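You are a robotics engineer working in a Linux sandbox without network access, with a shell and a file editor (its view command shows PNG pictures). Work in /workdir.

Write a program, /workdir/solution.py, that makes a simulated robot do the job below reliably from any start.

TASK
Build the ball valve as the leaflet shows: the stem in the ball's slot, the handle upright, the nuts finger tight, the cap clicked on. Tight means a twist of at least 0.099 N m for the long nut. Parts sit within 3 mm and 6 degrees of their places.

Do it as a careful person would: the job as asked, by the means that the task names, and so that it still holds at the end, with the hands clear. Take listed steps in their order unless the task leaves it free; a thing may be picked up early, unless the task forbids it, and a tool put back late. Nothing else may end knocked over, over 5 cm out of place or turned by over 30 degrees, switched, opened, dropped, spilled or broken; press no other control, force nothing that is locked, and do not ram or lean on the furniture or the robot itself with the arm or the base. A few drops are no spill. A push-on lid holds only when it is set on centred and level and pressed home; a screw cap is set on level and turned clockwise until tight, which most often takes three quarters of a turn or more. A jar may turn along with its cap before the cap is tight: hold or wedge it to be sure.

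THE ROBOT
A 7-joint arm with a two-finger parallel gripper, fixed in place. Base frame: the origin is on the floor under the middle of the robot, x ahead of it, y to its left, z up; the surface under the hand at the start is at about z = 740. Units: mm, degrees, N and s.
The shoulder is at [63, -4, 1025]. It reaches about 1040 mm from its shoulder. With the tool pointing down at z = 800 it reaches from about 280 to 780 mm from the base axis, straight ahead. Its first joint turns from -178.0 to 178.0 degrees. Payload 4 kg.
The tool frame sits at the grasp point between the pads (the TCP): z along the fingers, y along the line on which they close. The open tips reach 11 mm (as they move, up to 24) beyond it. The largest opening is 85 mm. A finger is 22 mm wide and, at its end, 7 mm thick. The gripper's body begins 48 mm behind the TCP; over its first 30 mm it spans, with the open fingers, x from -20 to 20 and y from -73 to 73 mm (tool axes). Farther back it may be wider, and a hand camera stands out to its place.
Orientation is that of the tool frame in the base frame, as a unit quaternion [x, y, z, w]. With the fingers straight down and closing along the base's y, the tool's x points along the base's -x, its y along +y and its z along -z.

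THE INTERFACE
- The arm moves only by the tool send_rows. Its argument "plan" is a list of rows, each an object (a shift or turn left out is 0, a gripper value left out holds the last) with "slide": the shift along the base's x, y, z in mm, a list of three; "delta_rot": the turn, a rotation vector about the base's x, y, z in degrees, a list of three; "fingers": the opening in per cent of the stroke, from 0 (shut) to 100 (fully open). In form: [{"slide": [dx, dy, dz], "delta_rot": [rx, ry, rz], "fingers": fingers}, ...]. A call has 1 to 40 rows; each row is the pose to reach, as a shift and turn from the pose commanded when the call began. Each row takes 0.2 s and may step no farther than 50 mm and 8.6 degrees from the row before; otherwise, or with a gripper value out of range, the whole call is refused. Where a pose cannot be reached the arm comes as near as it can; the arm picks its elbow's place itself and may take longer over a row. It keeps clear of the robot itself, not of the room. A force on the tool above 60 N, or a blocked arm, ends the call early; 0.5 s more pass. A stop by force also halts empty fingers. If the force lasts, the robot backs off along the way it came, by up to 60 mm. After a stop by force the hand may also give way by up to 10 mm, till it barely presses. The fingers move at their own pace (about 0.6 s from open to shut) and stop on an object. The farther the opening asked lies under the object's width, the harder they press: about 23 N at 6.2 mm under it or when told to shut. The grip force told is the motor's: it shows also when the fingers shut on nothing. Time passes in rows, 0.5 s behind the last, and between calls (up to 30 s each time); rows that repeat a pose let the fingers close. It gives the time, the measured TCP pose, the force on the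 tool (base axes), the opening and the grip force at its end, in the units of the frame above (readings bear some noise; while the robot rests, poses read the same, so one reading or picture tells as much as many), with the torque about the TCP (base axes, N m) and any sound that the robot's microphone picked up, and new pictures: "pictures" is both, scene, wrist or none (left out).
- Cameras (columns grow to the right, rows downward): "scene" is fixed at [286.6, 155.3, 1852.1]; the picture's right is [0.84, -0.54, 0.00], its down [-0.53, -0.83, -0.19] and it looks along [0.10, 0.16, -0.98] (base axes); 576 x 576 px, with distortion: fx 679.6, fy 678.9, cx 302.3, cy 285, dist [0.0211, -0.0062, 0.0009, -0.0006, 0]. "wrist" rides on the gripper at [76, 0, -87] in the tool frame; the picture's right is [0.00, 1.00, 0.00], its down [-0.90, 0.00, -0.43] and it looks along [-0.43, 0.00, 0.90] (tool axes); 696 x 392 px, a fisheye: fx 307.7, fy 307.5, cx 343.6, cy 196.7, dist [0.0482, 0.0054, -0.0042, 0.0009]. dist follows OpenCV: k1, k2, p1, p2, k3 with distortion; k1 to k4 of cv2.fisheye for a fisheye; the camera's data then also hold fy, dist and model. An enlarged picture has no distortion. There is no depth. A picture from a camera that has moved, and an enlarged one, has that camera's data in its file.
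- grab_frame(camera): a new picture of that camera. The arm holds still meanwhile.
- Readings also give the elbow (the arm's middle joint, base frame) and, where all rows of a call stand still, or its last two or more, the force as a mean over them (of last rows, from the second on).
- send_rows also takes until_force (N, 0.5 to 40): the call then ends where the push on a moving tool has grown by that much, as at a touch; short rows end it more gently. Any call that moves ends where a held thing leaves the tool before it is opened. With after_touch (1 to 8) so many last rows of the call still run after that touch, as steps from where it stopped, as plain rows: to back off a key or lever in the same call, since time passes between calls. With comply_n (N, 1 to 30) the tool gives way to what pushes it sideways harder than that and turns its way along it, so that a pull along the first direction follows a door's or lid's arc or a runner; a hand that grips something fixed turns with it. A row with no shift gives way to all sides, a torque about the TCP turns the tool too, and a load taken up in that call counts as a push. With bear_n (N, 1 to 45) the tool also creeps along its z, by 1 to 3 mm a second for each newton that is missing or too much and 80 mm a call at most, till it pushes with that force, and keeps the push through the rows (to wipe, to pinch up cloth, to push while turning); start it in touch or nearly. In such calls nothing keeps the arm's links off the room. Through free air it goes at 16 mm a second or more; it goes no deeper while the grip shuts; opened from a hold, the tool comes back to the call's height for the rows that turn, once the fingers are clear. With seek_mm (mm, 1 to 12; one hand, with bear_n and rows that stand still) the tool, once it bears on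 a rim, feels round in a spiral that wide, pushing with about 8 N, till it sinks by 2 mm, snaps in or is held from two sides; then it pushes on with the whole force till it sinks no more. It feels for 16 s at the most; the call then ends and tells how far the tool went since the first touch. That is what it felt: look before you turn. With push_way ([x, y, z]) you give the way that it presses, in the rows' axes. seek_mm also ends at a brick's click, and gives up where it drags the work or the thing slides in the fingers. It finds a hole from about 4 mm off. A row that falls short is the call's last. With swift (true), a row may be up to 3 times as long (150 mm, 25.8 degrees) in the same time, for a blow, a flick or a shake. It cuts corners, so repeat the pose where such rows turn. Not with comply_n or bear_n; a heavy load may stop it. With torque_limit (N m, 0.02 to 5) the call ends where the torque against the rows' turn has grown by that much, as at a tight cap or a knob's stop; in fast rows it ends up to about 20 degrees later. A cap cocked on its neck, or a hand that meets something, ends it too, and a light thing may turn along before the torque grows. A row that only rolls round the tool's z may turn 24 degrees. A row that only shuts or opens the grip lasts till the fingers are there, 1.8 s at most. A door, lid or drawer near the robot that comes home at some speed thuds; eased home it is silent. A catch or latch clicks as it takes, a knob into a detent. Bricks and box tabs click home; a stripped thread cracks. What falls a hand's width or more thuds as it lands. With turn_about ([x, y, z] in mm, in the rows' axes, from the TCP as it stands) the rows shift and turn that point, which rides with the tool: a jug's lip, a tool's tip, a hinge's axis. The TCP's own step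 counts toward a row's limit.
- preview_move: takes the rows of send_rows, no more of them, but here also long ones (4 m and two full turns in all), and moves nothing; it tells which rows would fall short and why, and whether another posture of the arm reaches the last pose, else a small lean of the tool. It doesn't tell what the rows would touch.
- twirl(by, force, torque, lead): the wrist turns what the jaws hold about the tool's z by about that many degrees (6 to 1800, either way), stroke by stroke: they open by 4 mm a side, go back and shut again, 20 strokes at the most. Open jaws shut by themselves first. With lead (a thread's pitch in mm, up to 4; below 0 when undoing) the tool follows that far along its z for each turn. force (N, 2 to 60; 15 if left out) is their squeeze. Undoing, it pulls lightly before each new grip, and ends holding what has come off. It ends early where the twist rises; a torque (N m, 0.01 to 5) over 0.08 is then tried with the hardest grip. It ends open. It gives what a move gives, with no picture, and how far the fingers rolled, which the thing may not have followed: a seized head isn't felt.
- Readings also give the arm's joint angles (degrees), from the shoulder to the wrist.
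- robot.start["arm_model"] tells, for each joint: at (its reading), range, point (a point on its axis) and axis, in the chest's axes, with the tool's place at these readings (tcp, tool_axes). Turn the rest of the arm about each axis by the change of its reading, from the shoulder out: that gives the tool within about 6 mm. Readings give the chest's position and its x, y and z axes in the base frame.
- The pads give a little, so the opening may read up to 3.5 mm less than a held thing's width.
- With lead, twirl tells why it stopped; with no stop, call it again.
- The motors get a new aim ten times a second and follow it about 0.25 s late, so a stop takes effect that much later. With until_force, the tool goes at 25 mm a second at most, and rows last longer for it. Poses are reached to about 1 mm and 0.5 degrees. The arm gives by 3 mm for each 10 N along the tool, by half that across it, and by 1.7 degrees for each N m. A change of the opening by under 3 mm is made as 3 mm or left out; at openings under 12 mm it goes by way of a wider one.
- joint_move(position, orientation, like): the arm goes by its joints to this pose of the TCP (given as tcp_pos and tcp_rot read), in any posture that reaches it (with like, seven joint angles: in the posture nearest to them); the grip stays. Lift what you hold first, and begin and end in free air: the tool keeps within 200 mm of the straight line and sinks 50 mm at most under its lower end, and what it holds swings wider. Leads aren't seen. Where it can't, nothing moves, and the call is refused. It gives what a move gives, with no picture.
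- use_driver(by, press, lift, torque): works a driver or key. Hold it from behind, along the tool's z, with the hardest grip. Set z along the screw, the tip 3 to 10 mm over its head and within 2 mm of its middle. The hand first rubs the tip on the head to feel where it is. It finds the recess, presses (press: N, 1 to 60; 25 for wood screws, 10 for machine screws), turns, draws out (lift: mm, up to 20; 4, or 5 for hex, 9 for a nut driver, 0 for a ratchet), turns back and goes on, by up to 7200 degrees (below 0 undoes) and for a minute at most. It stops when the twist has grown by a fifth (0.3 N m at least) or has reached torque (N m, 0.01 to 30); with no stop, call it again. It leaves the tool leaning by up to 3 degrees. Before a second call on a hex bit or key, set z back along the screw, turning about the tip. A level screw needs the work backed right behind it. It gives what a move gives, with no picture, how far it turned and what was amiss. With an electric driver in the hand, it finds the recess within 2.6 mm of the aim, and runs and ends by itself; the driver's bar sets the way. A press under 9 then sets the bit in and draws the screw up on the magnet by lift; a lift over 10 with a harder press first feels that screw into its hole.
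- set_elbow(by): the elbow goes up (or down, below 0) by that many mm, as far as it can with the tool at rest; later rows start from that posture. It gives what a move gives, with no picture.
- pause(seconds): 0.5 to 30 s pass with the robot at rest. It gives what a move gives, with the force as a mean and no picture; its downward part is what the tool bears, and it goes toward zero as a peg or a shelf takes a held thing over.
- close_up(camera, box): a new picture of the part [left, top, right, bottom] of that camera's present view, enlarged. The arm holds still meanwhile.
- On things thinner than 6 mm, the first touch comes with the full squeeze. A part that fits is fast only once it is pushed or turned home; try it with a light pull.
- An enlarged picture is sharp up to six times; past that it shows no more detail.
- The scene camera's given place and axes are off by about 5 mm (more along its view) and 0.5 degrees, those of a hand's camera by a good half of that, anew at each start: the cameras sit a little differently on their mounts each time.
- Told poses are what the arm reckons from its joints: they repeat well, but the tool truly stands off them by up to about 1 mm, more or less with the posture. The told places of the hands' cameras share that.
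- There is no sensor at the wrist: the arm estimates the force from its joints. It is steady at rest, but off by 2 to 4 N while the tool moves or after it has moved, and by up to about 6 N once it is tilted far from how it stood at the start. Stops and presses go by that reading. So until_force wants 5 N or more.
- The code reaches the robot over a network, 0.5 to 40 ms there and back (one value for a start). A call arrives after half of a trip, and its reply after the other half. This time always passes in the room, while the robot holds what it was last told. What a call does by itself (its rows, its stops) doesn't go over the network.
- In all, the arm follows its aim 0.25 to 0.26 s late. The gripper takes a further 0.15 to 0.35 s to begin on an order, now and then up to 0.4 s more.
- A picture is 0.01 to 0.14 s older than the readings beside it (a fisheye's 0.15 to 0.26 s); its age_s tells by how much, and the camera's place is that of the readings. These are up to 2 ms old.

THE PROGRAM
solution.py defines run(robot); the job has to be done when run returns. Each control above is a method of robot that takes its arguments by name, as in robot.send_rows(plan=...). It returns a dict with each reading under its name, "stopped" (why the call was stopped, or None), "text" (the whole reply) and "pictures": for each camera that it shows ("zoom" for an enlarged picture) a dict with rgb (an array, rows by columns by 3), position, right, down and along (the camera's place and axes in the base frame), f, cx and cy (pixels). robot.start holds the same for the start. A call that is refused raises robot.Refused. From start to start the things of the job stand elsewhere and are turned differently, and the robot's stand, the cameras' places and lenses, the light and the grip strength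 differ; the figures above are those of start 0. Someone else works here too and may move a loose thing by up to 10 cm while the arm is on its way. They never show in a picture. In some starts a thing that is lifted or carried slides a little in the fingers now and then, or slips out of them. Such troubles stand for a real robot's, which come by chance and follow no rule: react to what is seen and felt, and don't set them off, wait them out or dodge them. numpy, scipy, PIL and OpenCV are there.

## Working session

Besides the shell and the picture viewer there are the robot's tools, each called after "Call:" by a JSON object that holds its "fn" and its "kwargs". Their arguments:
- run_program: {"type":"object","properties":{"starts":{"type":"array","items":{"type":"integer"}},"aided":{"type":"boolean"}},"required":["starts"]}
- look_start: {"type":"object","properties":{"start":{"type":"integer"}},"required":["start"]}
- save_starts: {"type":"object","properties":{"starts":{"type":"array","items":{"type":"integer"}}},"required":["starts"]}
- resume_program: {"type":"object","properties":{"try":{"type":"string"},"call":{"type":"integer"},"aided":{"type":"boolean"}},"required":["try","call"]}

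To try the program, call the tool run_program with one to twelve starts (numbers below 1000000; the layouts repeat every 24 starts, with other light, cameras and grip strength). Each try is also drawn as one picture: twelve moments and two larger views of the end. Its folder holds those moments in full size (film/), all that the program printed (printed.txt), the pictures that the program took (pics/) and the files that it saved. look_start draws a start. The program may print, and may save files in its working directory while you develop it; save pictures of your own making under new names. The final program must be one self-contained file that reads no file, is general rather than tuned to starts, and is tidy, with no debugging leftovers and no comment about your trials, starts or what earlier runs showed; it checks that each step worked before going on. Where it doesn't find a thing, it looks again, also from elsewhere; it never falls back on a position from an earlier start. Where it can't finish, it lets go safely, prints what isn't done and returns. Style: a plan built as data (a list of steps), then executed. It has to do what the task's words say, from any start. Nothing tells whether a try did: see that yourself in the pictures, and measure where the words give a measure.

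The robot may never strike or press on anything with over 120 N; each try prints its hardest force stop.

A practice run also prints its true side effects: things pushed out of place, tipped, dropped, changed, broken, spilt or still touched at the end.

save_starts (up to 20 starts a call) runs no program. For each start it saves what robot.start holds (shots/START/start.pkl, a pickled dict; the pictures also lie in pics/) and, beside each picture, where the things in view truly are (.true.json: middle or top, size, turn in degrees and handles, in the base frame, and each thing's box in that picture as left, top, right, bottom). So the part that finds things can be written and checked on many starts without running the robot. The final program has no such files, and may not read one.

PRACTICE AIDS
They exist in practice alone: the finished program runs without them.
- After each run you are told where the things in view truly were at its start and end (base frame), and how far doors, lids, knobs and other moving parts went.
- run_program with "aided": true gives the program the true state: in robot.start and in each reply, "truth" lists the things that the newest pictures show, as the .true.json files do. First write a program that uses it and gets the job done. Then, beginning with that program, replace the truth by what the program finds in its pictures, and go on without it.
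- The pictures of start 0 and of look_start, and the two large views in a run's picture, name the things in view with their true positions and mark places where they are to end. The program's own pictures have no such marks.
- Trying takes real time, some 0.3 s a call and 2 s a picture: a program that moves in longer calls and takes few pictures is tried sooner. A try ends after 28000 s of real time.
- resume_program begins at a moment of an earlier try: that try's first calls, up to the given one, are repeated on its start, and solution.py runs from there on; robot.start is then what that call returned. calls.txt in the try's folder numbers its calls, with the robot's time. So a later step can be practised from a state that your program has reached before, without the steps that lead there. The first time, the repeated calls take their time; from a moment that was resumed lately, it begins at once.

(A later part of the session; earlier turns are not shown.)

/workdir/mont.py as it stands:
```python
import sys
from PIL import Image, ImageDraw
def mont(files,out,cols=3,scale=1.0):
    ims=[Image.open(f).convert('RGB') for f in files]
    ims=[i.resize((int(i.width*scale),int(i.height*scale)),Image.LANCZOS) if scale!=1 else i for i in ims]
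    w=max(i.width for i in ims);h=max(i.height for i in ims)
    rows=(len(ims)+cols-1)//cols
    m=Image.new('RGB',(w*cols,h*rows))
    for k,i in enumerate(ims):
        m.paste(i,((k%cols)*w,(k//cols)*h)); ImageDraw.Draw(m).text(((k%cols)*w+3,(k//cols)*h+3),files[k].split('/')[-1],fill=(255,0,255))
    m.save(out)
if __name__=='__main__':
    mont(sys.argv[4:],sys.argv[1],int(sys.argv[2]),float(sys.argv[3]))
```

Call:
{"fn": "run_program", "kwargs": {"starts": [1,4,13,15,0,14,2,3], "aided": true}}

```text
start 1: the program ran to its end; ended at 736 s after 514 calls; force stops 1, the hardest at 60 N; side effects: none; picture: runs/024_start1/film.png
truly, at the start (base frame, mm): body seal middle [353.0, 531.0, 755.0], turned -45.0 degrees; body seal middle [298.0, 586.0, 755.0], turned -45.0 degrees; ball seat middle [473.0, 496.0, 746.0], turned -6.0 degrees; ball seat middle [290.0, 462.0, 745.0], turned -38.0 degrees; slotted ball middle [167.0, 597.0, 756.0], turned 83.0 degrees; centre body middle [366.0, 239.0, 763.0], turned 57.0 degrees; upper valve end middle [161.0, 399.0, 755.0], turned 5.0 degrees; stud washer middle [558.0, 262.0, 747.0], turned -47.0 degrees; stud washer middle [623.0, 233.0, 747.0], turned -49.0 degrees; stud washer middle [665.0, 226.0, 755.0], turned -45.0 degrees; stud washer middle [700.0, 191.0, 755.0], turned -45.0 degrees; valve stem middle [482.0, 166.0, 752.0], turned -41.0 degrees; gland ring middle [512.0, 146.0, 757.0], turned -45.0 degrees; wing handle middle [549.0, 109.0, 781.0], turned -45.0 degrees; long nut middle [360.0, 452.0, 746.0], turned -101.0 degrees; long nut middle [558.0, -5.0, 746.0], turned 154.0 degrees
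truly, at the end (base frame, mm): ball seat middle [435.0, 365.0, 820.0], turned -50.0 degrees; slotted ball middle [435.0, 365.0, 803.0], turned -45.0 degrees; centre body middle [432.0, 361.0, 804.0], turned -45.0 degrees; upper valve end middle [435.0, 364.0, 836.0], turned -45.0 degrees; stud washer middle [435.0, 405.0, 838.0], turned 10.0 degrees; stud washer middle [627.0, 229.0, 747.0], turned -38.0 degrees; stud washer middle [665.0, 226.0, 755.0], turned -45.0 degrees; stud washer middle [700.0, 191.0, 755.0], turned -45.0 degrees; valve stem middle [403.0, 332.0, 802.0], turned -45.0 degrees; gland ring middle [512.0, 146.0, 757.0], turned -45.0 degrees; wing handle middle [549.0, 109.0, 781.0], turned -45.0 degrees; long nut middle [360.0, 452.0, 746.0], turned -101.0 degrees; long nut middle [558.0, -5.0, 746.0], turned 154.0 degrees; long nut middle [399.0, 93.0, 746.0], turned 68.0 degrees; long nut middle [770.0, 233.0, 746.0], turned -39.0 degrees; stem cap middle [587.0, 78.0, 754.0], turned -52.0 degrees
stem: the fingers closed to 0 mm, and not on the stem
washer 1: the fingers closed to 4 mm, and not on the washer
washer 1: the fingers closed to 0 mm, and not on the washer
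washer 1: the fingers closed to 0 mm, and not on the washer
washer 1: the fingers closed to 0 mm, and not on the washer
washer 2: the fingers closed to 0 mm, and not on the washer
washer 2: the fingers closed to 0 mm, and not on the washer
washer 2: the fingers closed to 0 mm, and not on the washer
washer 2: the fingers closed to 0 mm, and not on the washer
washer 2: the fingers closed to 0 mm, and not on the washer
washer 2: the fingers closed to 0 mm, and not on the washer
Not done: washer 2; washer 3; washer 4; nut 1; nut 2; nut 3; nut 4; nut 1 to 0.12 N m; nut 2 to 0.12 N m; nut 3 to 0.12 N m; nut 4 to 0.12 N m; nut 1 to 0.16 N m; nut 2 to 0.16 N m; nut 3 to 0.16 N m; nut 4 to 0.16 N m; gland ring; handle, upright; cap, clicked on; take the hand away

start 4: the program ran to its end; ended at 685 s after 461 calls; force stops 0; side effects: none; picture: runs/024_start4/film.png
truly, at the start (base frame, mm): body seal middle [248.0, 639.0, 755.0], turned -49.0 degrees; body seal middle [191.0, 692.0, 755.0], turned -45.0 degrees; ball seat middle [221.0, 300.0, 746.0], turned -59.0 degrees; ball seat middle [193.0, 568.0, 745.0], turned -73.0 degrees; slotted ball middle [251.0, 409.0, 756.0], turned 147.0 degrees; centre body middle [348.0, 588.0, 763.0], turned 28.0 degrees; upper valve end middle [132.0, 464.0, 755.0], turned -89.0 degrees; stud washer middle [466.0, 368.0, 747.0], turned -26.0 degrees; stud washer middle [502.0, 332.0, 747.0], turned -53.0 degrees; stud washer middle [559.0, 332.0, 755.0], turned -45.0 degrees; stud washer middle [595.0, 296.0, 755.0], turned -48.0 degrees; valve stem middle [366.0, 285.0, 752.0], turned -45.0 degrees; gland ring middle [406.0, 252.0, 757.0], turned -45.0 degrees; wing handle middle [443.0, 215.0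, 781.0], turned -45.0 degrees; long nut middle [668.0, 256.0, 746.0], turned 31.0 degrees; long nut middle [542.0, 289.0, 752.0], turned 160.0 degrees
truly, at the end (base frame, mm): body seal middle [329.0, 471.0, 779.0], turned -23.0 degrees; ball seat middle [329.0, 470.0, 820.0], turned -78.0 degrees; slotted ball middle [329.0, 471.0, 803.0], turned -47.0 degrees; centre body middle [326.0, 468.0, 804.0], turned -45.0 degrees; upper valve end middle [329.0, 471.0, 836.0], turned -135.0 degrees; stud washer middle [329.0, 511.0, 838.0], turned -34.0 degrees; stud washer middle [522.0, 313.0, 747.0], turned -67.0 degrees; stud washer middle [559.0, 332.0, 755.0], turned -45.0 degrees; stud washer middle [595.0, 296.0, 755.0], turned -48.0 degrees; valve stem middle [297.0, 440.0, 802.0], turned -45.0 degrees; gland ring middle [406.0, 252.0, 757.0], turned -45.0 degrees; wing handle middle [443.0, 215.0, 781.0], turned -45.0 degrees; long nut middle [668.0, 256.0, 746.0], turned 31.0 degrees; long nut middle [542.0, 289.0, 752.0], turned 160.0 degrees; long nut middle [493.0, 492.0, 746.0], turned -153.0 degrees; ball valve leaflet middle [493.0, 718.0, 873.0], turned -46.0 degrees
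washer 1: the washer slipped out of the fingers
washer 1: the washer slipped out of the fingers
washer 1: the fingers closed to 0 mm, and not on the washer
NOT RIGHT
washer 2: the fingers closed to 0 mm, and not on the washer
washer 2: the fingers closed to 0 mm, and not on the washer
washer 2: the fingers closed to 0 mm, and not on the washer
washer 2: the fingers closed to 0 mm, and not on the washer
washer 2: the fingers closed to 0 mm, and not on the washer
washer 2: the fingers closed to 0 mm, and not on the washer
Not done: washer 2; washer 3; washer 4; nut 1; nut 2; nut 3; nut 4; nut 1 to 0.12 N m; nut 2 to 0.12 N m; nut 3 to 0.12 N m; nut 4 to 0.12 N m; nut 1 to 0.16 N m; nut 2 to 0.16 N m; nut 3 to 0.16 N m; nut 4 to 0.16 N m; gland ring; handle, upright; cap, clicked on; take the hand away

start 13: the program ran to its end; ended at 719 s after 489 calls; force stops 0; side effects: none; picture: runs/024_start13/film.png
truly, at the start (base frame, mm): body seal middle [580.0, 222.0, 755.0], turned -94.0 degrees; body seal middle [575.0, 304.0, 755.0], turned -90.0 degrees; ball seat middle [349.0, -65.0, 746.0], turned -109.0 degrees; ball seat middle [443.0, 277.0, 745.0], turned -85.0 degrees; slotted ball middle [390.0, 83.0, 756.0], turned 170.0 degrees; centre body middle [351.0, 209.0, 763.0], turned 152.0 degrees; upper valve end middle [490.0, 373.0, 755.0], turned -1.0 degrees; stud washer middle [560.0, -125.0, 747.0], turned -96.0 degrees; stud washer middle [580.0, -160.0, 755.0], turned -90.0 degrees; stud washer middle [540.0, -179.0, 747.0], turned -81.0 degrees; stud washer middle [553.0, -243.0, 747.0], turned -107.0 degrees; valve stem middle [400.0, -123.0, 752.0], turned -93.0 degrees; gland ring middle [415.0, -159.0, 757.0],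 turned -90.0 degrees; wing handle middle [415.0, -211.0, 781.0], turned -90.0 degrees; long nut middle [484.0, 207.0, 746.0], turned -58.0 degrees; long nut middle [419.0, -394.0, 746.0], turned -30.0 degrees
truly, at the end (base frame, mm): body seal middle [516.0, 50.0, 779.0], turned -130.0 degrees; centre body middle [511.0, 50.0, 804.0], turned -90.0 degrees; upper valve end middle [516.0, 50.0, 836.0], turned 0.0 degrees; stud washer middle [560.0, -125.0, 747.0], turned -96.0 degrees; stud washer middle [580.0, -160.0, 755.0], turned -90.0 degrees; stud washer middle [553.0, -243.0, 747.0], turned -107.0 degrees; valve stem middle [469.0, 50.0, 802.0], turned -90.0 degrees; gland ring middle [415.0, -159.0, 757.0], turned -90.0 degrees; wing handle middle [415.0, -211.0, 781.0], turned -90.0 degrees; long nut middle [484.0, 207.0, 746.0], turned -58.0 degrees; long nut middle [419.0, -394.0, 746.0], turned -30.0 degrees; long nut middle [580.0, -372.0, 746.0], turned 99.0 degrees; long nut middle [443.0, -33.0, 746.0], turned 145.0 degrees; stem cap middle [406.0, -257.0, 754.0], turned -100.0 degrees; ball valve leaflet middle [799.0, 68.0, 873.0], turned -80.0 degrees
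washer 1: the washer slipped out of the fingers
washer 1: the washer slipped out of the fingers
washer 1: the fingers closed to 0 mm, and not on the washer
washer 2: the arm did not get there
washer 2: the arm did not get there
washer 2: the arm did not get there
washer 2: the arm did not get there
washer 2: the arm did not get there
washer 2: the arm did not get there
Not done: washer 2; washer 3; washer 4; nut 1; nut 2; nut 3; nut 4; nut 1 to 0.12 N m; nut 2 to 0.12 N m; nut 3 to 0.12 N m; nut 4 to 0.12 N m; nut 1 to 0.16 N m; nut 2 to 0.16 N m; nut 3 to 0.16 N m; nut 4 to 0.16 N m; gland ring; handle, upright; cap, clicked on; take the hand away

start 15: the program ran to its end; ended at 686 s after 459 calls; force stops 0; side effects: none; picture: runs/024_start15/film.png
truly, at the start (base frame, mm): body seal middle [353.0, 602.0, 755.0], turned -45.0 degrees; body seal middle [292.0, 655.0, 755.0], turned -44.0 degrees; ball seat middle [316.0, 307.0, 746.0], turned -119.0 degrees; ball seat middle [210.0, 561.0, 745.0], turned -70.0 degrees; slotted ball middle [364.0, 795.0, 756.0], turned -170.0 degrees; centre body middle [305.0, 450.0, 763.0], turned 169.0 degrees; upper valve end middle [124.0, 505.0, 755.0], turned -130.0 degrees; stud washer middle [591.0, 366.0, 755.0], turned -41.0 degrees; stud washer middle [633.0, 258.0, 747.0], turned -41.0 degrees; stud washer middle [608.0, 310.0, 747.0], turned -47.0 degrees; stud washer middle [665.0, 274.0, 747.0], turned -50.0 degrees; valve stem middle [472.0, 250.0, 752.0], turned -45.0 degrees; gland ring middle [512.0, 216.0, 757.0], turned -45.0 degrees; wing handle middle [549.0, 180.0, 781.0], turned -45.0 degrees; long nut middle [488.0, 533.0, 746.0], turned -54.0 degrees; long nut middle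 [642.0, 146.0, 746.0], turned -56.0 degrees
truly, at the end (base frame, mm): body seal middle [435.0, 435.0, 779.0], turned -45.0 degrees; centre body middle [432.0, 432.0, 804.0], turned -45.0 degrees; upper valve end middle [435.0, 435.0, 836.0], turned -135.0 degrees; stud washer middle [591.0, 366.0, 755.0], turned -41.0 degrees; stud washer middle [435.0, 475.0, 838.0], turned 9.0 degrees; stud washer middle [624.0, 302.0, 747.0], turned -53.0 degrees; stud washer middle [665.0, 274.0, 747.0], turned -50.0 degrees; valve stem middle [403.0, 403.0, 802.0], turned -45.0 degrees; gland ring middle [512.0, 216.0, 757.0], turned -45.0 degrees; wing handle middle [549.0, 180.0, 781.0], turned -45.0 degrees; long nut middle [488.0, 533.0, 746.0], turned -54.0 degrees; long nut middle [642.0, 146.0, 746.0], turned -56.0 degrees; long nut middle [560.0, 498.0, 746.0], turned 61.0 degrees; long nut middle [432.0, 324.0, 746.0], turned -43.0 degrees; stem cap middle [573.0, 154.0, 754.0], turned -44.0 degrees; ball valve leaflet middle [628.0, 617.0, 873.0], turned -44.0 degrees
washer 2: the fingers closed to 0 mm, and not on the washer
washer 2: the fingers closed to 0 mm, and not on the washer
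washer 2: the washer slipped out of the fingers
washer 2: the fingers closed to 0 mm, and not on the washer
washer 2: the fingers closed to 0 mm, and not on the washer
washer 2: the fingers closed to 0 mm, and not on the washer
Not done: washer 2; washer 3; washer 4; nut 1; nut 2; nut 3; nut 4; nut 1 to 0.12 N m; nut 2 to 0.12 N m; nut 3 to 0.12 N m; nut 4 to 0.12 N m; nut 1 to 0.16 N m; nut 2 to 0.16 N m; nut 3 to 0.16 N m; nut 4 to 0.16 N m; gland ring; handle, upright; cap, clicked on; take the hand away

start 0: the program ran to its end; ended at 633 s after 429 calls; force stops 0; side effects: none; picture: runs/024_start0/film.png
truly, at the start (base frame, mm): body seal middle [358.0, 597.0, 755.0], turned -47.0 degrees; body seal middle [299.0, 658.0, 755.0], turned -47.0 degrees; ball seat middle [316.0, 405.0, 746.0], turned 109.0 degrees; ball seat middle [294.0, 495.0, 745.0], turned -65.0 degrees; slotted ball middle [218.0, 387.0, 756.0], turned -95.0 degrees; centre body middle [361.0, 214.0, 763.0], turned -112.0 degrees; upper valve end middle [99.0, 509.0, 755.0], turned -144.0 degrees; stud washer middle [601.0, 357.0, 747.0], turned -44.0 degrees; stud washer middle [629.0, 332.0, 755.0], turned -45.0 degrees; stud washer middle [650.0, 255.0, 747.0], turned -40.0 degrees; stud washer middle [616.0, 289.0, 747.0], turned -15.0 degrees; valve stem middle [472.0, 250.0, 752.0], turned -45.0 degrees; gland ring middle [512.0, 216.0, 757.0], turned -45.0 degrees; wing handle middle [549.0, 180.0, 781.0], turned -45.0 degrees; long nut middle [778.0, 226.0, 746.0], turned -43.0 degrees; long nut middle [536.0, 469.0, 746.0], turned 174.0 degrees
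truly, at the end (base frame, mm): slotted ball middle [435.0, 435.0, 803.0], turned -45.0 degrees; centre body middle [432.0, 432.0, 804.0], turned -45.0 degrees; upper valve end middle [435.0, 435.0, 836.0], turned -135.0 degrees; stud washer middle [602.0, 356.0, 747.0], turned -40.0 degrees; stud washer middle [629.0, 332.0, 755.0], turned -45.0 degrees; stud washer middle [654.0, 262.0, 747.0], turned -49.0 degrees; stud washer middle [435.0, 475.0, 838.0], turned 9.0 degrees; valve stem middle [403.0, 403.0, 802.0], turned -45.0 degrees; gland ring middle [512.0, 216.0, 757.0], turned -45.0 degrees; wing handle middle [549.0, 180.0, 781.0], turned -45.0 degrees; long nut middle [778.0, 226.0, 746.0], turned -43.0 degrees; long nut middle [536.0, 469.0, 746.0], turned 174.0 degrees; long nut middle [720.0, 154.0, 746.0], turned -32.0 degrees; stem cap middle [591.0, 156.0, 754.0], turned -43.0 degrees; ball valve leaflet middle [666.0, 532.0, 873.0], turned -45.0 degrees
washer 1: the fingers closed to 0 mm, and not on the washer
NOT RIGHT
washer 2: the washer slipped out of the fingers
washer 2: the fingers closed to 0 mm, and not on the washer
washer 2: the fingers closed to 0 mm, and not on the washer
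washer 2: the washer slipped out of the fingers
washer 2: the fingers closed to 0 mm, and not on the washer
washer 2: the fingers closed to 0 mm, and not on the washer
Not done: washer 2; washer 3; washer 4; nut 1; nut 2; nut 3; nut 4; nut 1 to 0.12 N m; nut 2 to 0.12 N m; nut 3 to 0.12 N m; nut 4 to 0.12 N m; nut 1 to 0.16 N m; nut 2 to 0.16 N m; nut 3 to 0.16 N m; nut 4 to 0.16 N m; gland ring; handle, upright; cap, clicked on; take the hand away

start 14: the program ran to its end; ended at 729 s after 477 calls; force stops 0; side effects: none; picture: runs/024_start14/film.png
truly, at the start (base frame, mm): body seal middle [353.0, 673.0, 755.0], turned -45.0 degrees; body seal middle [298.0, 728.0, 755.0], turned -45.0 degrees; ball seat middle [355.0, 409.0, 746.0], turned -126.0 degrees; ball seat middle [255.0, 617.0, 745.0], turned -78.0 degrees; slotted ball middle [108.0, 694.0, 756.0], turned 144.0 degrees; centre body middle [250.0, 452.0, 763.0], turned 20.0 degrees; upper valve end middle [159.0, 574.0, 755.0], turned 63.0 degrees; stud washer middle [594.0, 386.0, 747.0], turned -45.0 degrees; stud washer middle [616.0, 348.0, 747.0], turned -30.0 degrees; stud washer middle [654.0, 369.0, 752.0], turned -48.0 degrees; stud washer middle [675.0, 328.0, 747.0], turned -35.0 degrees; valve stem middle [474.0, 321.0, 752.0], turned -45.0 degrees; gland ring middle [512.0, 287.0, 757.0], turned -45.0 degrees; wing handle middle [549.0, 250.0, 781.0], turned -45.0 degrees; long nut middle [613.0, 152.0, 746.0], turned -48.0 degrees; long nut middle [327.0, 312.0, 746.0], turned 145.0 degrees
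truly, at the end (base frame, mm): body seal middle [435.0, 506.0, 779.0], turned -100.0 degrees; centre body middle [431.0, 502.0, 804.0], turned -45.0 degrees; upper valve end middle [435.0, 506.0, 836.0], turned 45.0 degrees; stud washer middle [435.0, 546.0, 838.0], turned -98.0 degrees; stud washer middle [633.0, 371.0, 747.0], turned -13.0 degrees; stud washer middle [654.0, 369.0, 752.0], turned -48.0 degrees; stud washer middle [675.0, 328.0, 747.0], turned -35.0 degrees; valve stem middle [403.0, 474.0, 802.0], turned -45.0 degrees; gland ring middle [512.0, 287.0, 757.0], turned -45.0 degrees; wing handle middle [549.0, 250.0, 781.0], turned -45.0 degrees; long nut middle [613.0, 152.0, 746.0], turned -48.0 degrees; long nut middle [327.0, 312.0, 746.0], turned 145.0 degrees; long nut middle [714.0, 221.0, 746.0], turned -141.0 degrees; long nut middle [820.0, 330.0, 746.0], turned 139.0 degrees; stem cap middle [580.0, 214.0, 754.0], turned -55.0 degrees; ball valve leaflet middle [662.0, 568.0, 873.0], turned -47.0 degrees
washer 1: the fingers closed to 0 mm, and not on the washer
washer 2: the fingers closed to 0 mm, and not on the washer
washer 2: the washer slipped out of the fingers
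washer 2: the fingers closed to 0 mm, and not on the washer
washer 2: the fingers closed to 0 mm, and not on the washer
washer 2: the fingers closed to 0 mm, and not on the washer
washer 2: the fingers closed to 0 mm, and not on the washer
Not done: washer 2; washer 3; washer 4; nut 1; nut 2; nut 3; nut 4; nut 1 to 0.12 N m; nut 2 to 0.12 N m; nut 3 to 0.12 N m; nut 4 to 0.12 N m; nut 1 to 0.16 N m; nut 2 to 0.16 N m; nut 3 to 0.16 N m; nut 4 to 0.16 N m; gland ring; handle, upright; cap, clicked on; take the hand away

start 2: the program ran to its end; ended at 587 s after 411 calls; force stops 1, the hardest at 60 N; side effects: none; picture: runs/024_start2/film.png
truly, at the start (base frame, mm): body seal middle [317.0, 566.0, 755.0], turned -45.0 degrees; body seal middle [262.0, 622.0, 755.0], turned -45.0 degrees; ball seat middle [221.0, 342.0, 746.0], turned -57.0 degrees; ball seat middle [224.0, 555.0, 745.0], turned -70.0 degrees; slotted ball middle [166.0, 673.0, 756.0], turned 64.0 degrees; centre body middle [261.0, 458.0, 763.0], turned -125.0 degrees; upper valve end middle [95.0, 456.0, 755.0], turned -83.0 degrees; stud washer middle [559.0, 332.0, 755.0], turned -45.0 degrees; stud washer middle [535.0, 298.0, 747.0], turned -56.0 degrees; stud washer middle [633.0, 243.0, 747.0], turned -46.0 degrees; stud washer middle [602.0, 286.0, 747.0], turned -57.0 degrees; valve stem middle [436.0, 214.0, 752.0], turned -45.0 degrees; gland ring middle [477.0, 181.0, 757.0], turned -45.0 degrees; wing handle middle [513.0, 144.0, 781.0], turned -45.0 degrees; long nut middle [428.0, 527.0, 746.0], turned 164.0 degrees; long nut middle [401.0, 233.0, 750.0], turned 141.0 degrees
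truly, at the end (base frame, mm): body seal middle [400.0, 400.0, 779.0], turned -73.0 degrees; centre body middle [397.0, 396.0, 804.0], turned -45.0 degrees; upper valve end middle [400.0, 400.0, 836.0], turned -135.0 degrees; stud washer middle [559.0, 332.0, 755.0], turned -45.0 degrees; stud washer middle [560.0, 277.0, 747.0], turned 141.0 degrees; stud washer middle [633.0, 243.0, 747.0], turned -46.0 degrees; stud washer middle [602.0, 286.0, 747.0], turned -57.0 degrees; valve stem middle [367.0, 367.0, 802.0], turned -44.0 degrees; gland ring middle [477.0, 181.0, 757.0], turned -45.0 degrees; wing handle middle [513.0, 144.0, 781.0], turned -45.0 degrees; long nut middle [428.0, 527.0, 746.0], turned 164.0 degrees; long nut middle [401.0, 233.0, 750.0], turned 141.0 degrees; long nut middle [664.0, 86.0, 746.0], turned -26.0 degrees; long nut middle [580.0, 251.0, 752.0], turned 137.0 degrees; stem cap middle [551.0, 127.0, 754.0], turned -55.0 degrees; ball valve leaflet middle [557.0, 654.0, 873.0], turned -44.0 degrees
lower seat, cup up: the seat has been moved
NOT RIGHT
washer 1: the washer slipped out of the fingers
washer 1: the fingers closed to 0 mm, and not on the washer
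washer 1: the fingers closed to 0 mm, and not on the washer
washer 1: the washer slipped out of the fingers
washer 1: the fingers closed to 0 mm, and not on the washer
washer 1: the fingers closed to 0 mm, and not on the washer
Not done: washer 1; washer 2; washer 3; washer 4; nut 1; nut 2; nut 3; nut 4; nut 1 to 0.12 N m; nut 2 to 0.12 N m; nut 3 to 0.12 N m; nut 4 to 0.12 N m; nut 1 to 0.16 N m; nut 2 to 0.16 N m; nut 3 to 0.16 N m; nut 4 to 0.16 N m; gland ring; handle, upright; cap, clicked on; take the hand away

start 3: the program crashed; ended at 407 s after 265 calls; force stops 0; side effects: bv stem is still touched; picture: runs/024_start3/film.png
truly, at the start (base frame, mm): body seal middle [318.0, 700.0, 755.0], turned -42.0 degrees; body seal middle [261.0, 763.0, 755.0], turned -42.0 degrees; ball seat middle [505.0, 587.0, 746.0], turned -146.0 degrees; ball seat middle [202.0, 627.0, 745.0], turned -33.0 degrees; slotted ball middle [143.0, 583.0, 756.0], turned -128.0 degrees; centre body middle [237.0, 458.0, 763.0], turned -81.0 degrees; upper valve end middle [88.0, 704.0, 755.0], turned -15.0 degrees; stud washer middle [559.0, 474.0, 755.0], turned -45.0 degrees; stud washer middle [600.0, 370.0, 747.0], turned -46.0 degrees; stud washer middle [612.0, 411.0, 747.0], turned -34.0 degrees; stud washer middle [651.0, 378.0, 747.0], turned -39.0 degrees; valve stem middle [436.0, 356.0, 752.0], turned -45.0 degrees; gland ring middle [477.0, 322.0, 757.0], turned -45.0 degrees; wing handle middle [513.0, 286.0, 781.0], turned -45.0 degrees; long nut middle [538.0, 356.0, 746.0], turned -174.0 degrees; long nut middle [642.0, 206.0, 746.0], turned 133.0 degrees
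truly, at the end (base frame, mm): body seal middle [400.0, 542.0, 780.0], turned -116.0 degrees; body seal middle [261.0, 763.0, 755.0], turned -42.0 degrees; ball seat middle [202.0, 627.0, 745.0], turned -33.0 degrees; slotted ball middle [400.0, 541.0, 803.0], turned -45.0 degrees; centre body middle [397.0, 538.0, 804.0], turned -45.0 degrees; upper valve end middle [88.0, 704.0, 755.0], turned -15.0 degrees; stud washer middle [559.0, 474.0, 755.0], turned -45.0 degrees; stud washer middle [600.0, 370.0, 747.0], turned -46.0 degrees; stud washer middle [612.0, 411.0, 747.0], turned -34.0 degrees; stud washer middle [651.0, 378.0, 747.0], turned -39.0 degrees; valve stem middle [332.0, 474.0, 796.0], turned -45.0 degrees; gland ring middle [477.0, 322.0, 757.0], turned -45.0 degrees; wing handle middle [513.0, 286.0, 781.0], turned -45.0 degrees; long nut middle [538.0, 356.0, 746.0], turned -174.0 degrees; long nut middle [642.0, 206.0, 746.0], turned 133.0 degrees; long nut middle [461.0, 642.0, 746.0], turned -91.0 degrees
stem: the stem does not go in
Traceback (most recent call last):
  File "solution.py", line 1573, in run
    execute(job,[(p[0],wrapped(k,*p[:2]),*p[2:]) for k,p in enumerate(PLAN)][first:cfg.get('stop',99)])
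    ~~~~~~~^^^^^^^^^^^^^^^^^^^^^^^^^^^^^^^^^^^^^^^^^^^^^^^^^^^^^^^^^^^^^^^^^^^^^^^^^^^^^^^^^^^^^^^^^^^^
  File "solution.py", line 1426, in execute
    job.recover()
    ~~~~~~~~~~~^^
  File "solution.py", line 1389, in recover
    self.put_down(pose)
    ~~~~~~~~~~~~~^^^^^^
  File "solution.py", line 1181, in put_down
    tool = pose @ inv(self.held.pose)
           ~~~~~^~~~~~~~~~~~~~~~~~~~~
ValueError: matmul: Input operand 0 does not have enough dimensions (has 0, gufunc core with signature (n?,k),(k,m?)->(n?,m?) requires 1)
```

```bash
cd /workdir; grep -n -i "washer" dev/e*.py | cut -c1-260 | head -20; echo; awk '/== 9 washer/{f=1} f' runs/024_start15/log.txt | cut -c1-200 | head -48
```

```text
dev/e11.py:10:        a.travel(x.H(wx,wy,wz+60,180),900,26);P=x.snap('washer',WASHER,P,(4,4,.3,.1,.1,.01),16,screens=[x.hand()]);c=x.rel(P)
dev/e11.py:15:        P=x.snap('lifted',WASHER,a.pose@G,(2,2,2,3,3,.01),16,screens=[x.hand()]);G=inv(a.pose)@P;print(G[:3,3])
dev/e11.py:17:        G,F2=x.both('washer',WASHER,G,(2,2,2,3,3,.01),built,55)
dev/e11.py:19:        a.grip(24);a.move([0,0,30]);x.snap('left',WASHER,F2@shift(sx,sy,97.7),(1,1,2,3,3,.01),20,screens=[(FIXTURE,F),x.hand()])

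[347 539s] == 9 washer 1
[350 544s]  spot washer [0.79] 0cpu s061
[353 547s]  measure washer 0.7 [265.2  15.    7.   -0.1   0.   46.9] fits [0.74, 0.51, 0.51, 0.5, 0.51, 0.49, 0.5, 0.71] true-est [ 0.33  0.29 -1.04] tilt 0 yaw 4 1cpu s062
[356 551s]  spot washer [0.81] 0cpu s063
[359 554s]  measure washer 0.65 [210.4  34.    7.   -0.1   0.   44.9] fits [0.76, 0.5, 0.5, 0.5, 0.5, 0.49, 0.72, 0.66] true-est [ 0.63  0.32 -1.07] tilt 0 yaw -2 1cpu s064
[359 554s]  plan_fit w17.4 o27.4 pick yaw 147 tilt 0 roll -12 -> [-29.   29.   97.7] yaw -170 tilt -0 roll 3 1cpu
[364 562s]   guarded end off [-0.4 -0.3  0.8] F [-0.14 -0.28  2.3 ]
[366 564s]  pick 0.76 moved [-0.1 -0.1  0.  -0.   0.  -0. ] op 16.5 carry [-0.62  0.   -0.46] s065
[369 568s]  line_up firm 0.64 [ 0.9 -0.7  0.   0.  -0.   0. ] slid 0.75 [ 2.5 -1.  -1.6 -0.1 -3.1 -0. ] onto 0.65 [-0.1 -0.1 -0.   0. ] op 16.5 s066
[371 572s]   guarded end off [-0.1  0.1  0.1] F [-1.13  2.69  1.2 ] part [-29.1  29.1 100.1]
[376 577s]  inspect True [0.67, 0.67, 0.16] coat [0.78 0.2 ] [-0.  -0.   1.3 -0.6  0.6  0. ] true-est [ 1.02 -0.49 -0.82] tilt 0 yaw 54 s067
[376 577s] == 10 washer 2
[379 581s]  spot washer [0.81] 0cpu s068
[382 584s]  measure washer 0.72 [210.4  33.9   7.   -0.1   0.   47.9] fits [0.73, 0.51, 0.51, 0.51, 0.5, 0.5, 0.5, 0.72] true-est [ 0.66  0.4  -1.07] tilt 0 yaw -2 1cpu s069
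[382 584s]  plan_fit w17.4 o27.4 pick yaw 178 tilt 0 roll 13 -> [29.  29.  97.7] yaw 170 tilt -0 roll -11 1cpu
[387 592s]   guarded end off [ 0.5 -0.   0.9] F [-0.71 -0.42  3.5 ]
[388 594s]    ! send_rows stopped in row 1: the held thing left the tool; the commanded pose is now the measured one J 
[390 596s] pick SETBACK the fingers closed to 0 mm, and not on the washer [0.75] s070
[390 596s] SETBACK the fingers closed to 0 mm, and not on the washer
[390 596s] == retry 10 washer 2
[393 599s]  spot washer [0.81] 0cpu s071
[396 602s]  measure washer 0.71 [218.9  34.1   7.   -0.1   0.   44.5] fits [0.75, 0.51, 0.51, 0.5, 0.49, 0.49, 0.5, 0.71] true-est [-0.07  0.92 -1.07] tilt 0 yaw 0 1cpu s072
[396 602s]  plan_fit w17.4 o27.4 pick yaw -165 tilt 0 roll 31 -> [29.  29.  97.7] yaw 170 tilt -0 roll -11 1cpu
[401 610s]   guarded end off [0.5 0.3 1. ] F [-0.07 -0.63  2.9 ]
[404 614s] pick SETBACK the fingers closed to 0 mm, and not on the washer [0.77] s073
[404 614s] SETBACK the fingers closed to 0 mm, and not on the washer
[404 614s] == retry 10 washer 2
[407 617s]  spot washer [0.81] 0cpu s074
[410 620s]  measure washer 0.66 [219.9  34.7   7.   -0.1   0.   42.9] fits [0.77, 0.5, 0.5, 0.5, 0.49, 0.5, 0.5, 0.66] true-est [ 0.33  0.31 -1.07] tilt 0 yaw 3 1cpu s075
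[410 620s]  plan_fit w17.4 o27.4 pick yaw -157 tilt 0 roll 39 -> [29.  29.  97.7] yaw 170 tilt -0 roll -11 1cpu
[415 628s]   guarded end off [0.  0.5 0.9] F [-0.5   1.49  1.5 ]
[417 630s]    ! send_rows stopped in row 2: the held thing left the tool; the commanded pose is now the measured one J 
[417 630s] pick SETBACK the washer slipped out of the fingers [0.77] s076
[417 630s] SETBACK the washer slipped out of the fingers
[417 630s] == retry 10 washer 2
[420 634s]  spot washer [0.81] 0cpu s077
[423 637s]  measure washer 0.7 [219.1  34.5   7.   -0.1   0.   46.1] fits [0.76, 0.51, 0.51, 0.5, 0.49, 0.49, 0.5, 0.71] true-est [ 0.38  1.2  -1.07] tilt 0 yaw 5 1cpu s078
[423 637s]  plan_fit w17.4 o27.4 pick yaw -164 tilt 0 roll 32 -> [29.  29.  97.7] yaw 170 tilt -0 roll -11 1cpu
[428 645s]   guarded end off [-0.7  0.   0.8] F [-0.56 -1.13  0.9 ]
[431 649s] pick SETBACK the fingers closed to 0 mm, and not on the washer [0.77] s079
[431 649s] SETBACK the fingers closed to 0 mm, and not on the washer
[431 649s] == retry 10 washer 2
[434 652s]  spot washer [0.82] 0cpu s080
[437 655s]  measure washer 0.67 [229.7  39.9   7.   -0.1   0.   45.4] fits [0.78, 0.52, 0.52, 0.5, 0.49, 0.5, 0.5, 0.68] true-est [ 0.42  0.85 -1.07] tilt 0 yaw 4 0cpu s081
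[437 655s]  plan_fit w17.4 o27.4 pick yaw -135 tilt 0 roll 62 -> [29.  29.  97.7] yaw 170 tilt -0 roll -11 1cpu
[442 664s]   guarded end off [0.2 0.3 0.7] F [-0.14  0.85  2.7 ]
[445 667s] pick SETBACK the fingers closed to 0 mm, and not on the washer [0.75] s082
[445 667s] SETBACK the fingers closed to 0 mm, and not on the washer
```

```bash
cd /workdir; cat dev/x.py | head -90; grep -n "pick" dev/e1[0-3].py | cut -c1-240 | head -20
```

```text
import pickle,os
np.set_printoptions(precision=2,suppress=True,linewidth=200)
def T6(x): return shift(*x[:3])@turn(*x[3:])
class X:
    def __init__(s,robot,n):
        s.robot=robot;fresh='arm_model' in robot.start and robot.start['t']<0.1
        st=pickle.load(open(f'/workdir/shots/{n}/start.pkl','rb'));now=robot.start;robot.start=st
        s.a=a=Arm(robot);robot.start=now;a.state=now;a.aim=a.pose
        m,s.F=pickle.load(open(f'/workdir/dev/m{n}.pkl','rb'));a.mount=T6(m);s.yaw=heading(s.F[:3,1]);s.k=0;s.iF=inv(s.F)
    def H(s,x,y,z,yaw=0,tilt=0): return s.F@hand(90+yaw,tilt,(x,y,z))
    def rel(s,T): T=s.iF@T;return np.r_[T[:3,3],rotvec(T)]
    def say(s,t='',st=None): a=s.a;print(t,'| tcp',apply(s.iF,a.pose[:3,3]),'lag',(a.pose[:3,3]-a.aim[:3,3])@s.F[:3,:3],'F',a.force@s.F[:3,:3],'op',a.opening,a.state['grip_force'],(st or '')[:60],a.state.get('sound',''))
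    def snap(s,name,model,T,spread,half=45,reaches=(3,1.6,.9,.5),screens=(),axes=None):
        v=s.a.look(T[:3,3],half);T,ag=fit(model,T,[v],spread,reaches,screens,s.F if axes is None else axes)
        im=np.clip(v.rgb,0,255).astype(np.uint8).copy()
        for (u,w) in v.trace(model,T,screens)[1][::2]: cv2.circle(im,(int(u),int(w)),1,(255,0,0),-1)
        cv2.putText(im,name,(5,25),0,.9,(255,255,0),2);cv2.imwrite(f's{s.k:02d}.png',im[...,::-1]);s.k+=1
        print(name,s.rel(T),round(ag,2));return T
    def truth(s,name):
        for t in s.a.robot.grab_frame(camera='wrist')['truth']:
            if name in t['name']: print('  true',t['name'],apply(s.iF,t['centre']),t['size'],wrap(t['yaw']-s.yaw+90),t['tilt'])
_follow=Arm.follow
def _f(self,poses,opening=None,**o):
    r=_follow(self,poses,opening,**o)
    if r and not o: print('   STOP',tail(self.state))
    return r
Arm.follow=_f
def at(T,G,goal):
    "tool pose with T's orientation that has the held part's middle at goal"
    return placed(T,goal-T[:3,:3]@G[:3,3])
def _hand(s): return (gripper(round(s.a.opening)),s.a.pose)
X.hand=_hand
def _both(s,name,model,G,spread,built=(),half=60):
    a=s.a;v=a.look(apply(a.pose,G[:3,3]+[0,0,8]),half)
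    P,ag=fit(model,a.pose@G,[v],spread,(3,1.6,.9,.5),[s.hand()],a.pose)
    F2,ag2=fit(FIXTURE,s.F,[v],(1.5,1.5,.7,.1,.1,.3),(2,1,.5),[s.hand(),(model,P),*[(m,s.F@T) for m,T in built]],s.F)
    im=np.clip(v.rgb,0,255).astype(np.uint8).copy()
    for m,T,sc in ((model,P,[s.hand()]),(FIXTURE,F2,[s.hand(),(model,P),*[(m,s.F@T) for m,T in built]])):
        for (u,w) in v.trace(m,T,sc)[1][::2]: cv2.circle(im,(int(u),int(w)),1,(255,0,0),-1)
    cv2.putText(im,name,(5,25),0,.9,(255,255,0),2);cv2.imwrite(f's{s.k:02d}.png',im[...,::-1]);s.k+=1
    G2=inv(a.pose)@P;print(name,'held moved',(G2-G)[:3,3],rotvec(G2@inv(G)),round(ag,2),'fixture',s.rel(F2),round(ag2,2));return G2,F2
X.both=_both
def _seed(s,name,k=0):
    st=pickle.load(open(f'/workdir/dev/truth.pkl','rb'))
X.calls=0
def tail(st):
    known=('t:','tcp_','wrist_f','torque:','opening','grip_f','joint','elbow','chest')
    return ' / '.join(l for l in st['text'].split('\n') if not l.startswith(known))[:400]
```

```bash
cd /workdir; cat dev/e11.py | cut -c1-250; grep -l "lifted" runs/*/printed.txt; for f in $(grep -l "lifted" runs/*/printed.txt); do cut -c1-200 $f | head -40; done; python3 mont.py /tmp/a.png 3 0.5 runs/024_start15/s06[5-7].jpg runs/024_start15/s070.jpg runs/024_start15/s073.jpg runs/024_start15/s076.jpg
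```

```text
def run(robot):
    x=X(robot,13);a=x.a;F=x.F;B=F@shift(0,0,63);built=[(BODY,shift(z=63)),(END,shift(z=96.3))]
    x.snap('left',END,F@shift(0,0,96),(1,1,3,1,1,1),55,screens=[(FIXTURE,F),x.hand()])
    a.travel(x.H(0,-92,57+fingertip(0),0),900,0)
    for i in range(3):
        st=a.move(F[:3,1]*5,step=1,until_force=5);x.say('touch',st);x.snap('push',STEM,B@shift(0,-44.5)@FRONTWARD,(1,2,1,2,5,2),20)
    a.move(F[:3,1]*-25)
    for (wx,wy,wz),(sx,sy) in zip([(174,45,7),(209,65,15)],STUDS):
        P=F@shift(wx,wy,wz)
        a.travel(x.H(wx,wy,wz+60,180),900,26);P=x.snap('washer',WASHER,P,(4,4,.3,.1,.1,.01),16,screens=[x.hand()]);c=x.rel(P)
        a.go(x.H(c[0],c[1],wz+2+fingertip(26),180))
        if wz<10: st=a.move([0,0,-6],step=1,until_force=5);x.say('touch',st);print(fingertip(26),fingertip(17));a.move([0,0,.5])
        else: a.move([0,0,-4])
        a.grip(0);x.say('grip');G=inv(a.pose)@P;a.move([0,0,30])
        P=x.snap('lifted',WASHER,a.pose@G,(2,2,2,3,3,.01),16,screens=[x.hand()]);G=inv(a.pose)@P;print(G[:3,3])
        H=x.H(0,0,0,180+(45 if sx*sy<0 else -45)+90*0);a.travel(at(H,G,apply(F,[sx,sy,118])),900)
        G,F2=x.both('washer',WASHER,G,(2,2,2,3,3,.01),built,55)
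        a.go(at(H,G,apply(F2,[sx,sy,114])));st=a.move([0,0,-20],step=1.5,until_force=5);x.say('touch',st);print((inv(F2)@a.pose@G)[:3,3])
        a.grip(24);a.move([0,0,30]);x.snap('left',WASHER,F2@shift(sx,sy,97.7),(1,1,2,3,3,.01),20,screens=[(FIXTURE,F),x.hand()])
    x.truth('wash')
    # nut
    P=F@shift(-157.75,-31.58,6.5)@turn(z=32)@FRONTWARD;c=x.rel(P)
    a.travel(x.H(c[0],c[1],70,180),900,26);P=x.snap('nut',NUT,P,(4,4,.3,.1,.1,5),22,screens=[x.hand()]);c=x.rel(P)
    y=heading(P[:3,2])-x.yaw;y=wrap(y-180,180)+180;print(y,x.yaw)
    H=x.H(0,0,0,y,-40);T=placed(H,P[:3,3]-H[:3,2]*(fingertip(14)-1));T=shift(z=max(0,741+11*np.sin(np.radians(40))-apply(T,[0,0,fingertip(14)])[2]))@T
    a.go(T@shift(z=-30));a.go(T);x.say('down');a.grip(0);x.say('grip');G=inv(a.pose)@P;a.move([0,0,40])
    P=x.snap('lifted',NUT,a.pose@G,(2,2,2,3,3,30),22,screens=[x.hand()],axes=a.pose@G);G=inv(a.pose)@P;print(G[:3,3],rotvec(G))
    H=x.H(0,0,0,y,50);a.go(at(H,G,apply(F,[c[0],c[1],30])));x.say('turned');P=x.snap('turned',NUT,a.pose@G,(2,2,2,3,3,3),22,screens=[x.hand()]);print(P[:3,2])
    st=a.move([0,0,-22],step=1.5,until_force=5);x.say('touch',st);a.grip(26);a.go(a.aim@shift(z=-40));x.truth('nut')
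runs/010_start14/printed.txt
runs/011_start13/printed.txt
runs/016_start13/printed.txt
seal [-176.38   59.87   15.21    0.     -0.      0.  ] 0.88
down | tcp [-175.78   59.55   30.07] lag [ 0.6  -0.32 -0.46] F [ 1.41 -0.56 -1.4 ] op 72.5 0.2  
grip 62 | tcp [-175.78   59.55   29.87] lag [ 0.6  -0.32 -0.66] F [ 1.27 -0.56 -1.3 ] op 62.4 0.1  
grip 62 [-176.35   59.45   14.78   -0.23   -0.09    0.  ] 0.83
grip 58 | tcp [-175.78   59.55   29.87] lag [ 0.6  -0.32 -0.66] F [ 1.27 -0.56 -1.3 ] op 58.3 0.1  
grip 58 [-176.3    59.44   14.7    -0.22   -0.11    0.  ] 0.82
grip 55 | tcp [-175.78   59.55   29.87] lag [ 0.6  -0.32 -0.66] F [ 1.2  -0.49 -1.3 ] op 55.6 1.0  
grip 55 [-176.34   58.4    13.14   -1.03   -0.      0.  ] 0.66
grip 52 | tcp [-175.78   59.55   29.97] lag [ 0.6  -0.32 -0.56] F [ 0.92 -0.35 -0.8 ] op 51.6 1.4  
grip 52 [-175.14   58.5    14.29    0.86   -0.14   -0.  ] 0.33
grip 48 | tcp [-175.85   59.62   30.27] lag [ 0.53 -0.25 -0.26] F [ 1.27  0.   -0.8 ] op 47.2 1.5  
grip 48 [-176.07   58.58   14.22    0.94   -0.05   -0.  ] 0.27
open [-176.46   58.94   13.95   -0.73   -0.05    0.  ] 0.83
grip | tcp [-175.85   59.62   30.17] lag [ 0.53 -0.25 -0.36] F [ 1.2  -0.07 -1.6 ] op 56.4 1.3  
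lifted | tcp [-175.45   57.31   69.27] lag [0. 0. 0.] F [ 0.14  0.85 -1.  ] op 55.9 0.1  
lifted [-175.84   58.01   57.43   -1.44    0.27    0.  ] 0.05
[ 0.62 -0.42 11.84]
carried [-175.82   56.66   88.85   -1.08    0.45    0.11] 0.08
[ 1.09 -0.75 10.23]
over | tcp [-94.45  21.6   87.12] lag [0. 0. 0.] F [-3.61  0.91 -2.8 ] op 55.2 0.1  
over [-97.6   24.71  77.24   1.2    8.49   3.43] 0.09
fix [-3.03 -0.14 -0.57  0.02 -0.   -0.8 ] 0.32
touch | tcp [-95.23  22.52  88.62] lag [0. 0. 0.] F [-2.48  0.77 -1.2 ] op 55.2 0.1 stopped in row 6: the force on the tool changed by as much a 
touch [-97.99  26.45  79.89   1.84   9.23   2.21] 0.08
left [ 0.23 -0.99 40.49 -1.11  1.9  -0.  ] 0.15
  true body seal [-177.27   58.47   15.57] [58.0, 58.0, 3.0] 0.1415363645281218 0
  true body seal [-255.06   59.69   15.64] [58.0, 58.0, 3.0] 0.1415363645281218 0
seal [-172.57   64.73   15.44   -0.02   -0.     -0.  ] 0.87
down | tcp [-172.91   64.6    30.5 ] lag [-0.35 -0.13 -0.02] F [ 3.3   0.31 -1.9 ] op 72.3 0.2  
grip | tcp [-172.91   64.7    30.6 ] lag [-0.35 -0.03  0.08] F [ 2.8  0.7 -1.8] op 54.9 0.8  
lifted | tcp [-173.01   64.2    90.3 ] lag [-0.45 -0.53 -0.22] F [ 0.3 -0.5 -1. ] op 54.3 0.0  
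lifted [-171.99   66.57   73.69   -0.7    -4.49   -0.11] 0.43
[ 2.37  1.06 16.61] [ 0.06  0.35 15.16]
carried [  2.06  -0.39 133.33  -1.37  -0.23  -0.12] 0.13
[ 0.24  1.89 16.67]
over | tcp [-0.7 -0.2 62.6] lag [-0.35 -0.14 -0.56] F [ 0.6  0.1 -0.4] op 54.3 0.3  
over [-1.71 -1.6  47.15  6.08  2.16  0.  ] 0.25
fix [ 0.91  0.56 -0.09 -0.05 -0.03 -0.01] 0.62
touch | tcp [-0.4  0.3 60.7] lag [-0.05  0.36 -0.46] F [ 1.1 -0.1 -0.3] op 54.3 0.1  
touch [ 0.04  0.24 41.35  1.85 -0.65 -0.  ] 0.33
touch | tcp [-0.2  0.5 59. ] lag [ 0.15  0.56 -0.16] F [ 0.8  0.  -0.2] op 54.3 0.1  
touch [ 0.24 -0.35 40.11  1.55 -0.72 -0.  ] 0.33
touch | tcp [-0.3  0.7 58. ] lag [0.05 0.76 0.84] F [ 1.  -0.1  2.3] op 54.3 0.2  
touch [ 0.24 -0.32 40.57  1.3  -0.81  0.  ] 0.32
open [ 0.31 -0.62 40.36  0.32  0.36  0.  ] 0.3
left [ 0.03 -4.67 30.98  1.38  1.34 -0.  ] 0.0
  true body seal [-178.92   67.39   15.  ] [58.0, 58.0, 3.0] 0.09999999999999432 0
  true body seal [-254.9    59.26   15.  ] [58.0, 58.0, 3.0] 0.09999999999999432 0
seal [-253.05   60.98   15.02    0.01   -0.     -0.  ] 0.78
down | tcp [-227.31   61.6    38.3 ] lag [-0.16  0.62  0.34] F [ 0.7 -0.7  1.2] op 14.0 0.0  
grip | tcp [-227.21   61.5    38.3 ] lag [-0.06  0.52  0.34] F [ 0.5 -0.8 -2.5] op 6.5 36.9  
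wall [-253.34   61.61   15.07   -0.39    0.29   -0.  ] 0.71
lifted | tcp [-226.61   61.2    98.  ] lag [0.54 0.22 0.04] F [ 0.2  0.9 -1.5] op 6.5 37.4  
lifted [-252.91   61.61   74.87   -0.39    0.12   -0.  ] 0.69
[  0.45 -26.3   23.13] [ -0.48 -25.84  23.28]
carried [-25.48   0.02 126.88  -0.45   0.22  -0.  ] 0.68
[  0.56 -26.38  23.02]
left [-0.5   0.56 98.61  0.31 -0.29  0.02] 0.75
touch | tcp [ -0.25 -87.    81.1 ] lag [-0.24  0.18 -0.06] F [-0.7  0.3 -1.3] op 0.0 29.5  
push [  1.74 -44.78  62.84  89.82   2.74   3.11] 0.25
touch | tcp [ -0.06 -82.5   80.8 ] lag [-0.04 -0.32 -0.36] F [ 0.  -0.3 -2. ] op 0.0 27.8  
push [  2.14 -43.55  62.89  88.15   1.53   3.32] 0.21
touch | tcp [ -0.06 -82.1   80.6 ] lag [0. 0. 0.] F [ 0.6 -0.6 -1.4] op 0.0 27.5 stopped in row 5: the force on the tool changed by as much a 
push [  2.14 -43.64  62.94  88.28  -0.2    4.9 ] 0.22
washer [174.32  43.61   7.12  -0.01  -0.     0.  ] 0.7
touch | tcp [174.22  43.9   38.2 ] lag [0. 0. 0.] F [-0.2  0.8  0.5] op 26.0 0.0 stopped in row 4: the force on the tool changed by as much a 
24.02183792197512 24.42682300110289
grip | tcp [174.52  44.    38.3 ] lag [ 0.3  0.1 -0.4] F [ 0.1  0.8 -0.8] op 0.0 31.1  
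lifted [173.29  42.63  37.92   0.25   0.1    0.  ] 0.16
[-1.32 -1.51 30.38]
washer held moved [-4.15  8.04 -3.84] [ 1.01 -1.07 -0.  ] 0.54 fixture [ 0.27  0.08  0.76 -0.04 -0.   -0.05] 0.69
touch | tcp [-37.35  28.93 135.1 ] lag [0. 0. 0.] F [ 2.7 -0.5 -1.5] op 0.0 30.4 stopped in row 8: the force on the tool changed by as much a 
[-28.96  29.54 107.89]
left [-29.01  30.07  96.93  -0.89  -0.28  -0.05] 0.18
washer [209.21  64.27  15.09  -0.01  -0.    -0.  ] 0.76
grip | tcp [209.59  64.37  37.1 ] lag [0.38 0.09 0.08] F [ 0.1 -0.2 -1.5] op 16.4 37.6  
lifted [209.3   64.3   45.44  -1.77  -0.01  -0.11] 0.71
[ 0.13 -0.24 21.86]
washer held moved [ 0.85 -0.48 -1.16] [-0.16 -1.83  0.  ] 0.78 fixture [ 0.43  0.19  0.37 -0.05 -0.04  0.01] 0.64
touch | tcp [ 28.95  27.95 120.9 ] lag [0. 0. 0.] F [ 2.3  1.5 -0.6] op 16.4 37.6 stopped in row 13: the force on the tool changed by as much  
[28.84 28.8  99.84]
left [ 29.81  28.35 100.02  -0.04  -0.71   0.01] 0.81
  true stud washer [174.12  45.     7.  ] [17.0, 17.0, 2.0] -5.900000000000006 0
  true stud washer [28.15 27.75 98.  ] [17.0, 17.0, 2.0] -44.900000000000006 0
  true stud washer [228.16  25.1    7.  ] [17.0, 17.0, 2.0] 9.099999999999994 0
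  true stud washer [292.13  38.21   7.  ] [17.0, 17.0, 2.0] -16.900000000000006 0
nut [-156.44  -30.15    6.41   83.53   39.64   39.64] 0.84
230.77907715723006 -0.09999999999999643
down | tcp [-144.83  -39.85   26.1 ] lag [-0.09 -0.16 -0.73] F [-0.   1.8  1.9] op 26.8 0.2  
grip | tcp [-144.93  -40.05   26.2 ] lag [-0.19 -0.36 -0.63] F [0.1 1.7 2.2] op 14.8 37.0  
lifted [-155.53  -29.59   47.47   84.4    37.38   43.03] 0.8
[-0.84  0.66 25.18] [-101.88  -94.45   46.13]
turned | tcp [-172.37  -18.5    47.  ] lag [-0.15 -0.38  1.46] F [-1.6 -0.1 -3.5] op 14.8 37.6  
turned [-156.53  -30.81   31.41    0.7     1.41   53.91] 0.84
[ 0.   -0.03  1.  ]
touch | tcp [-171.47  -18.     27.7 ] lag [0. 0. 0.] F [-0.9  1.8 -0.8] op 14.8 38.0 stopped in row 14: the force on the tool changed by as much  
Traceback (most recent call last):
```

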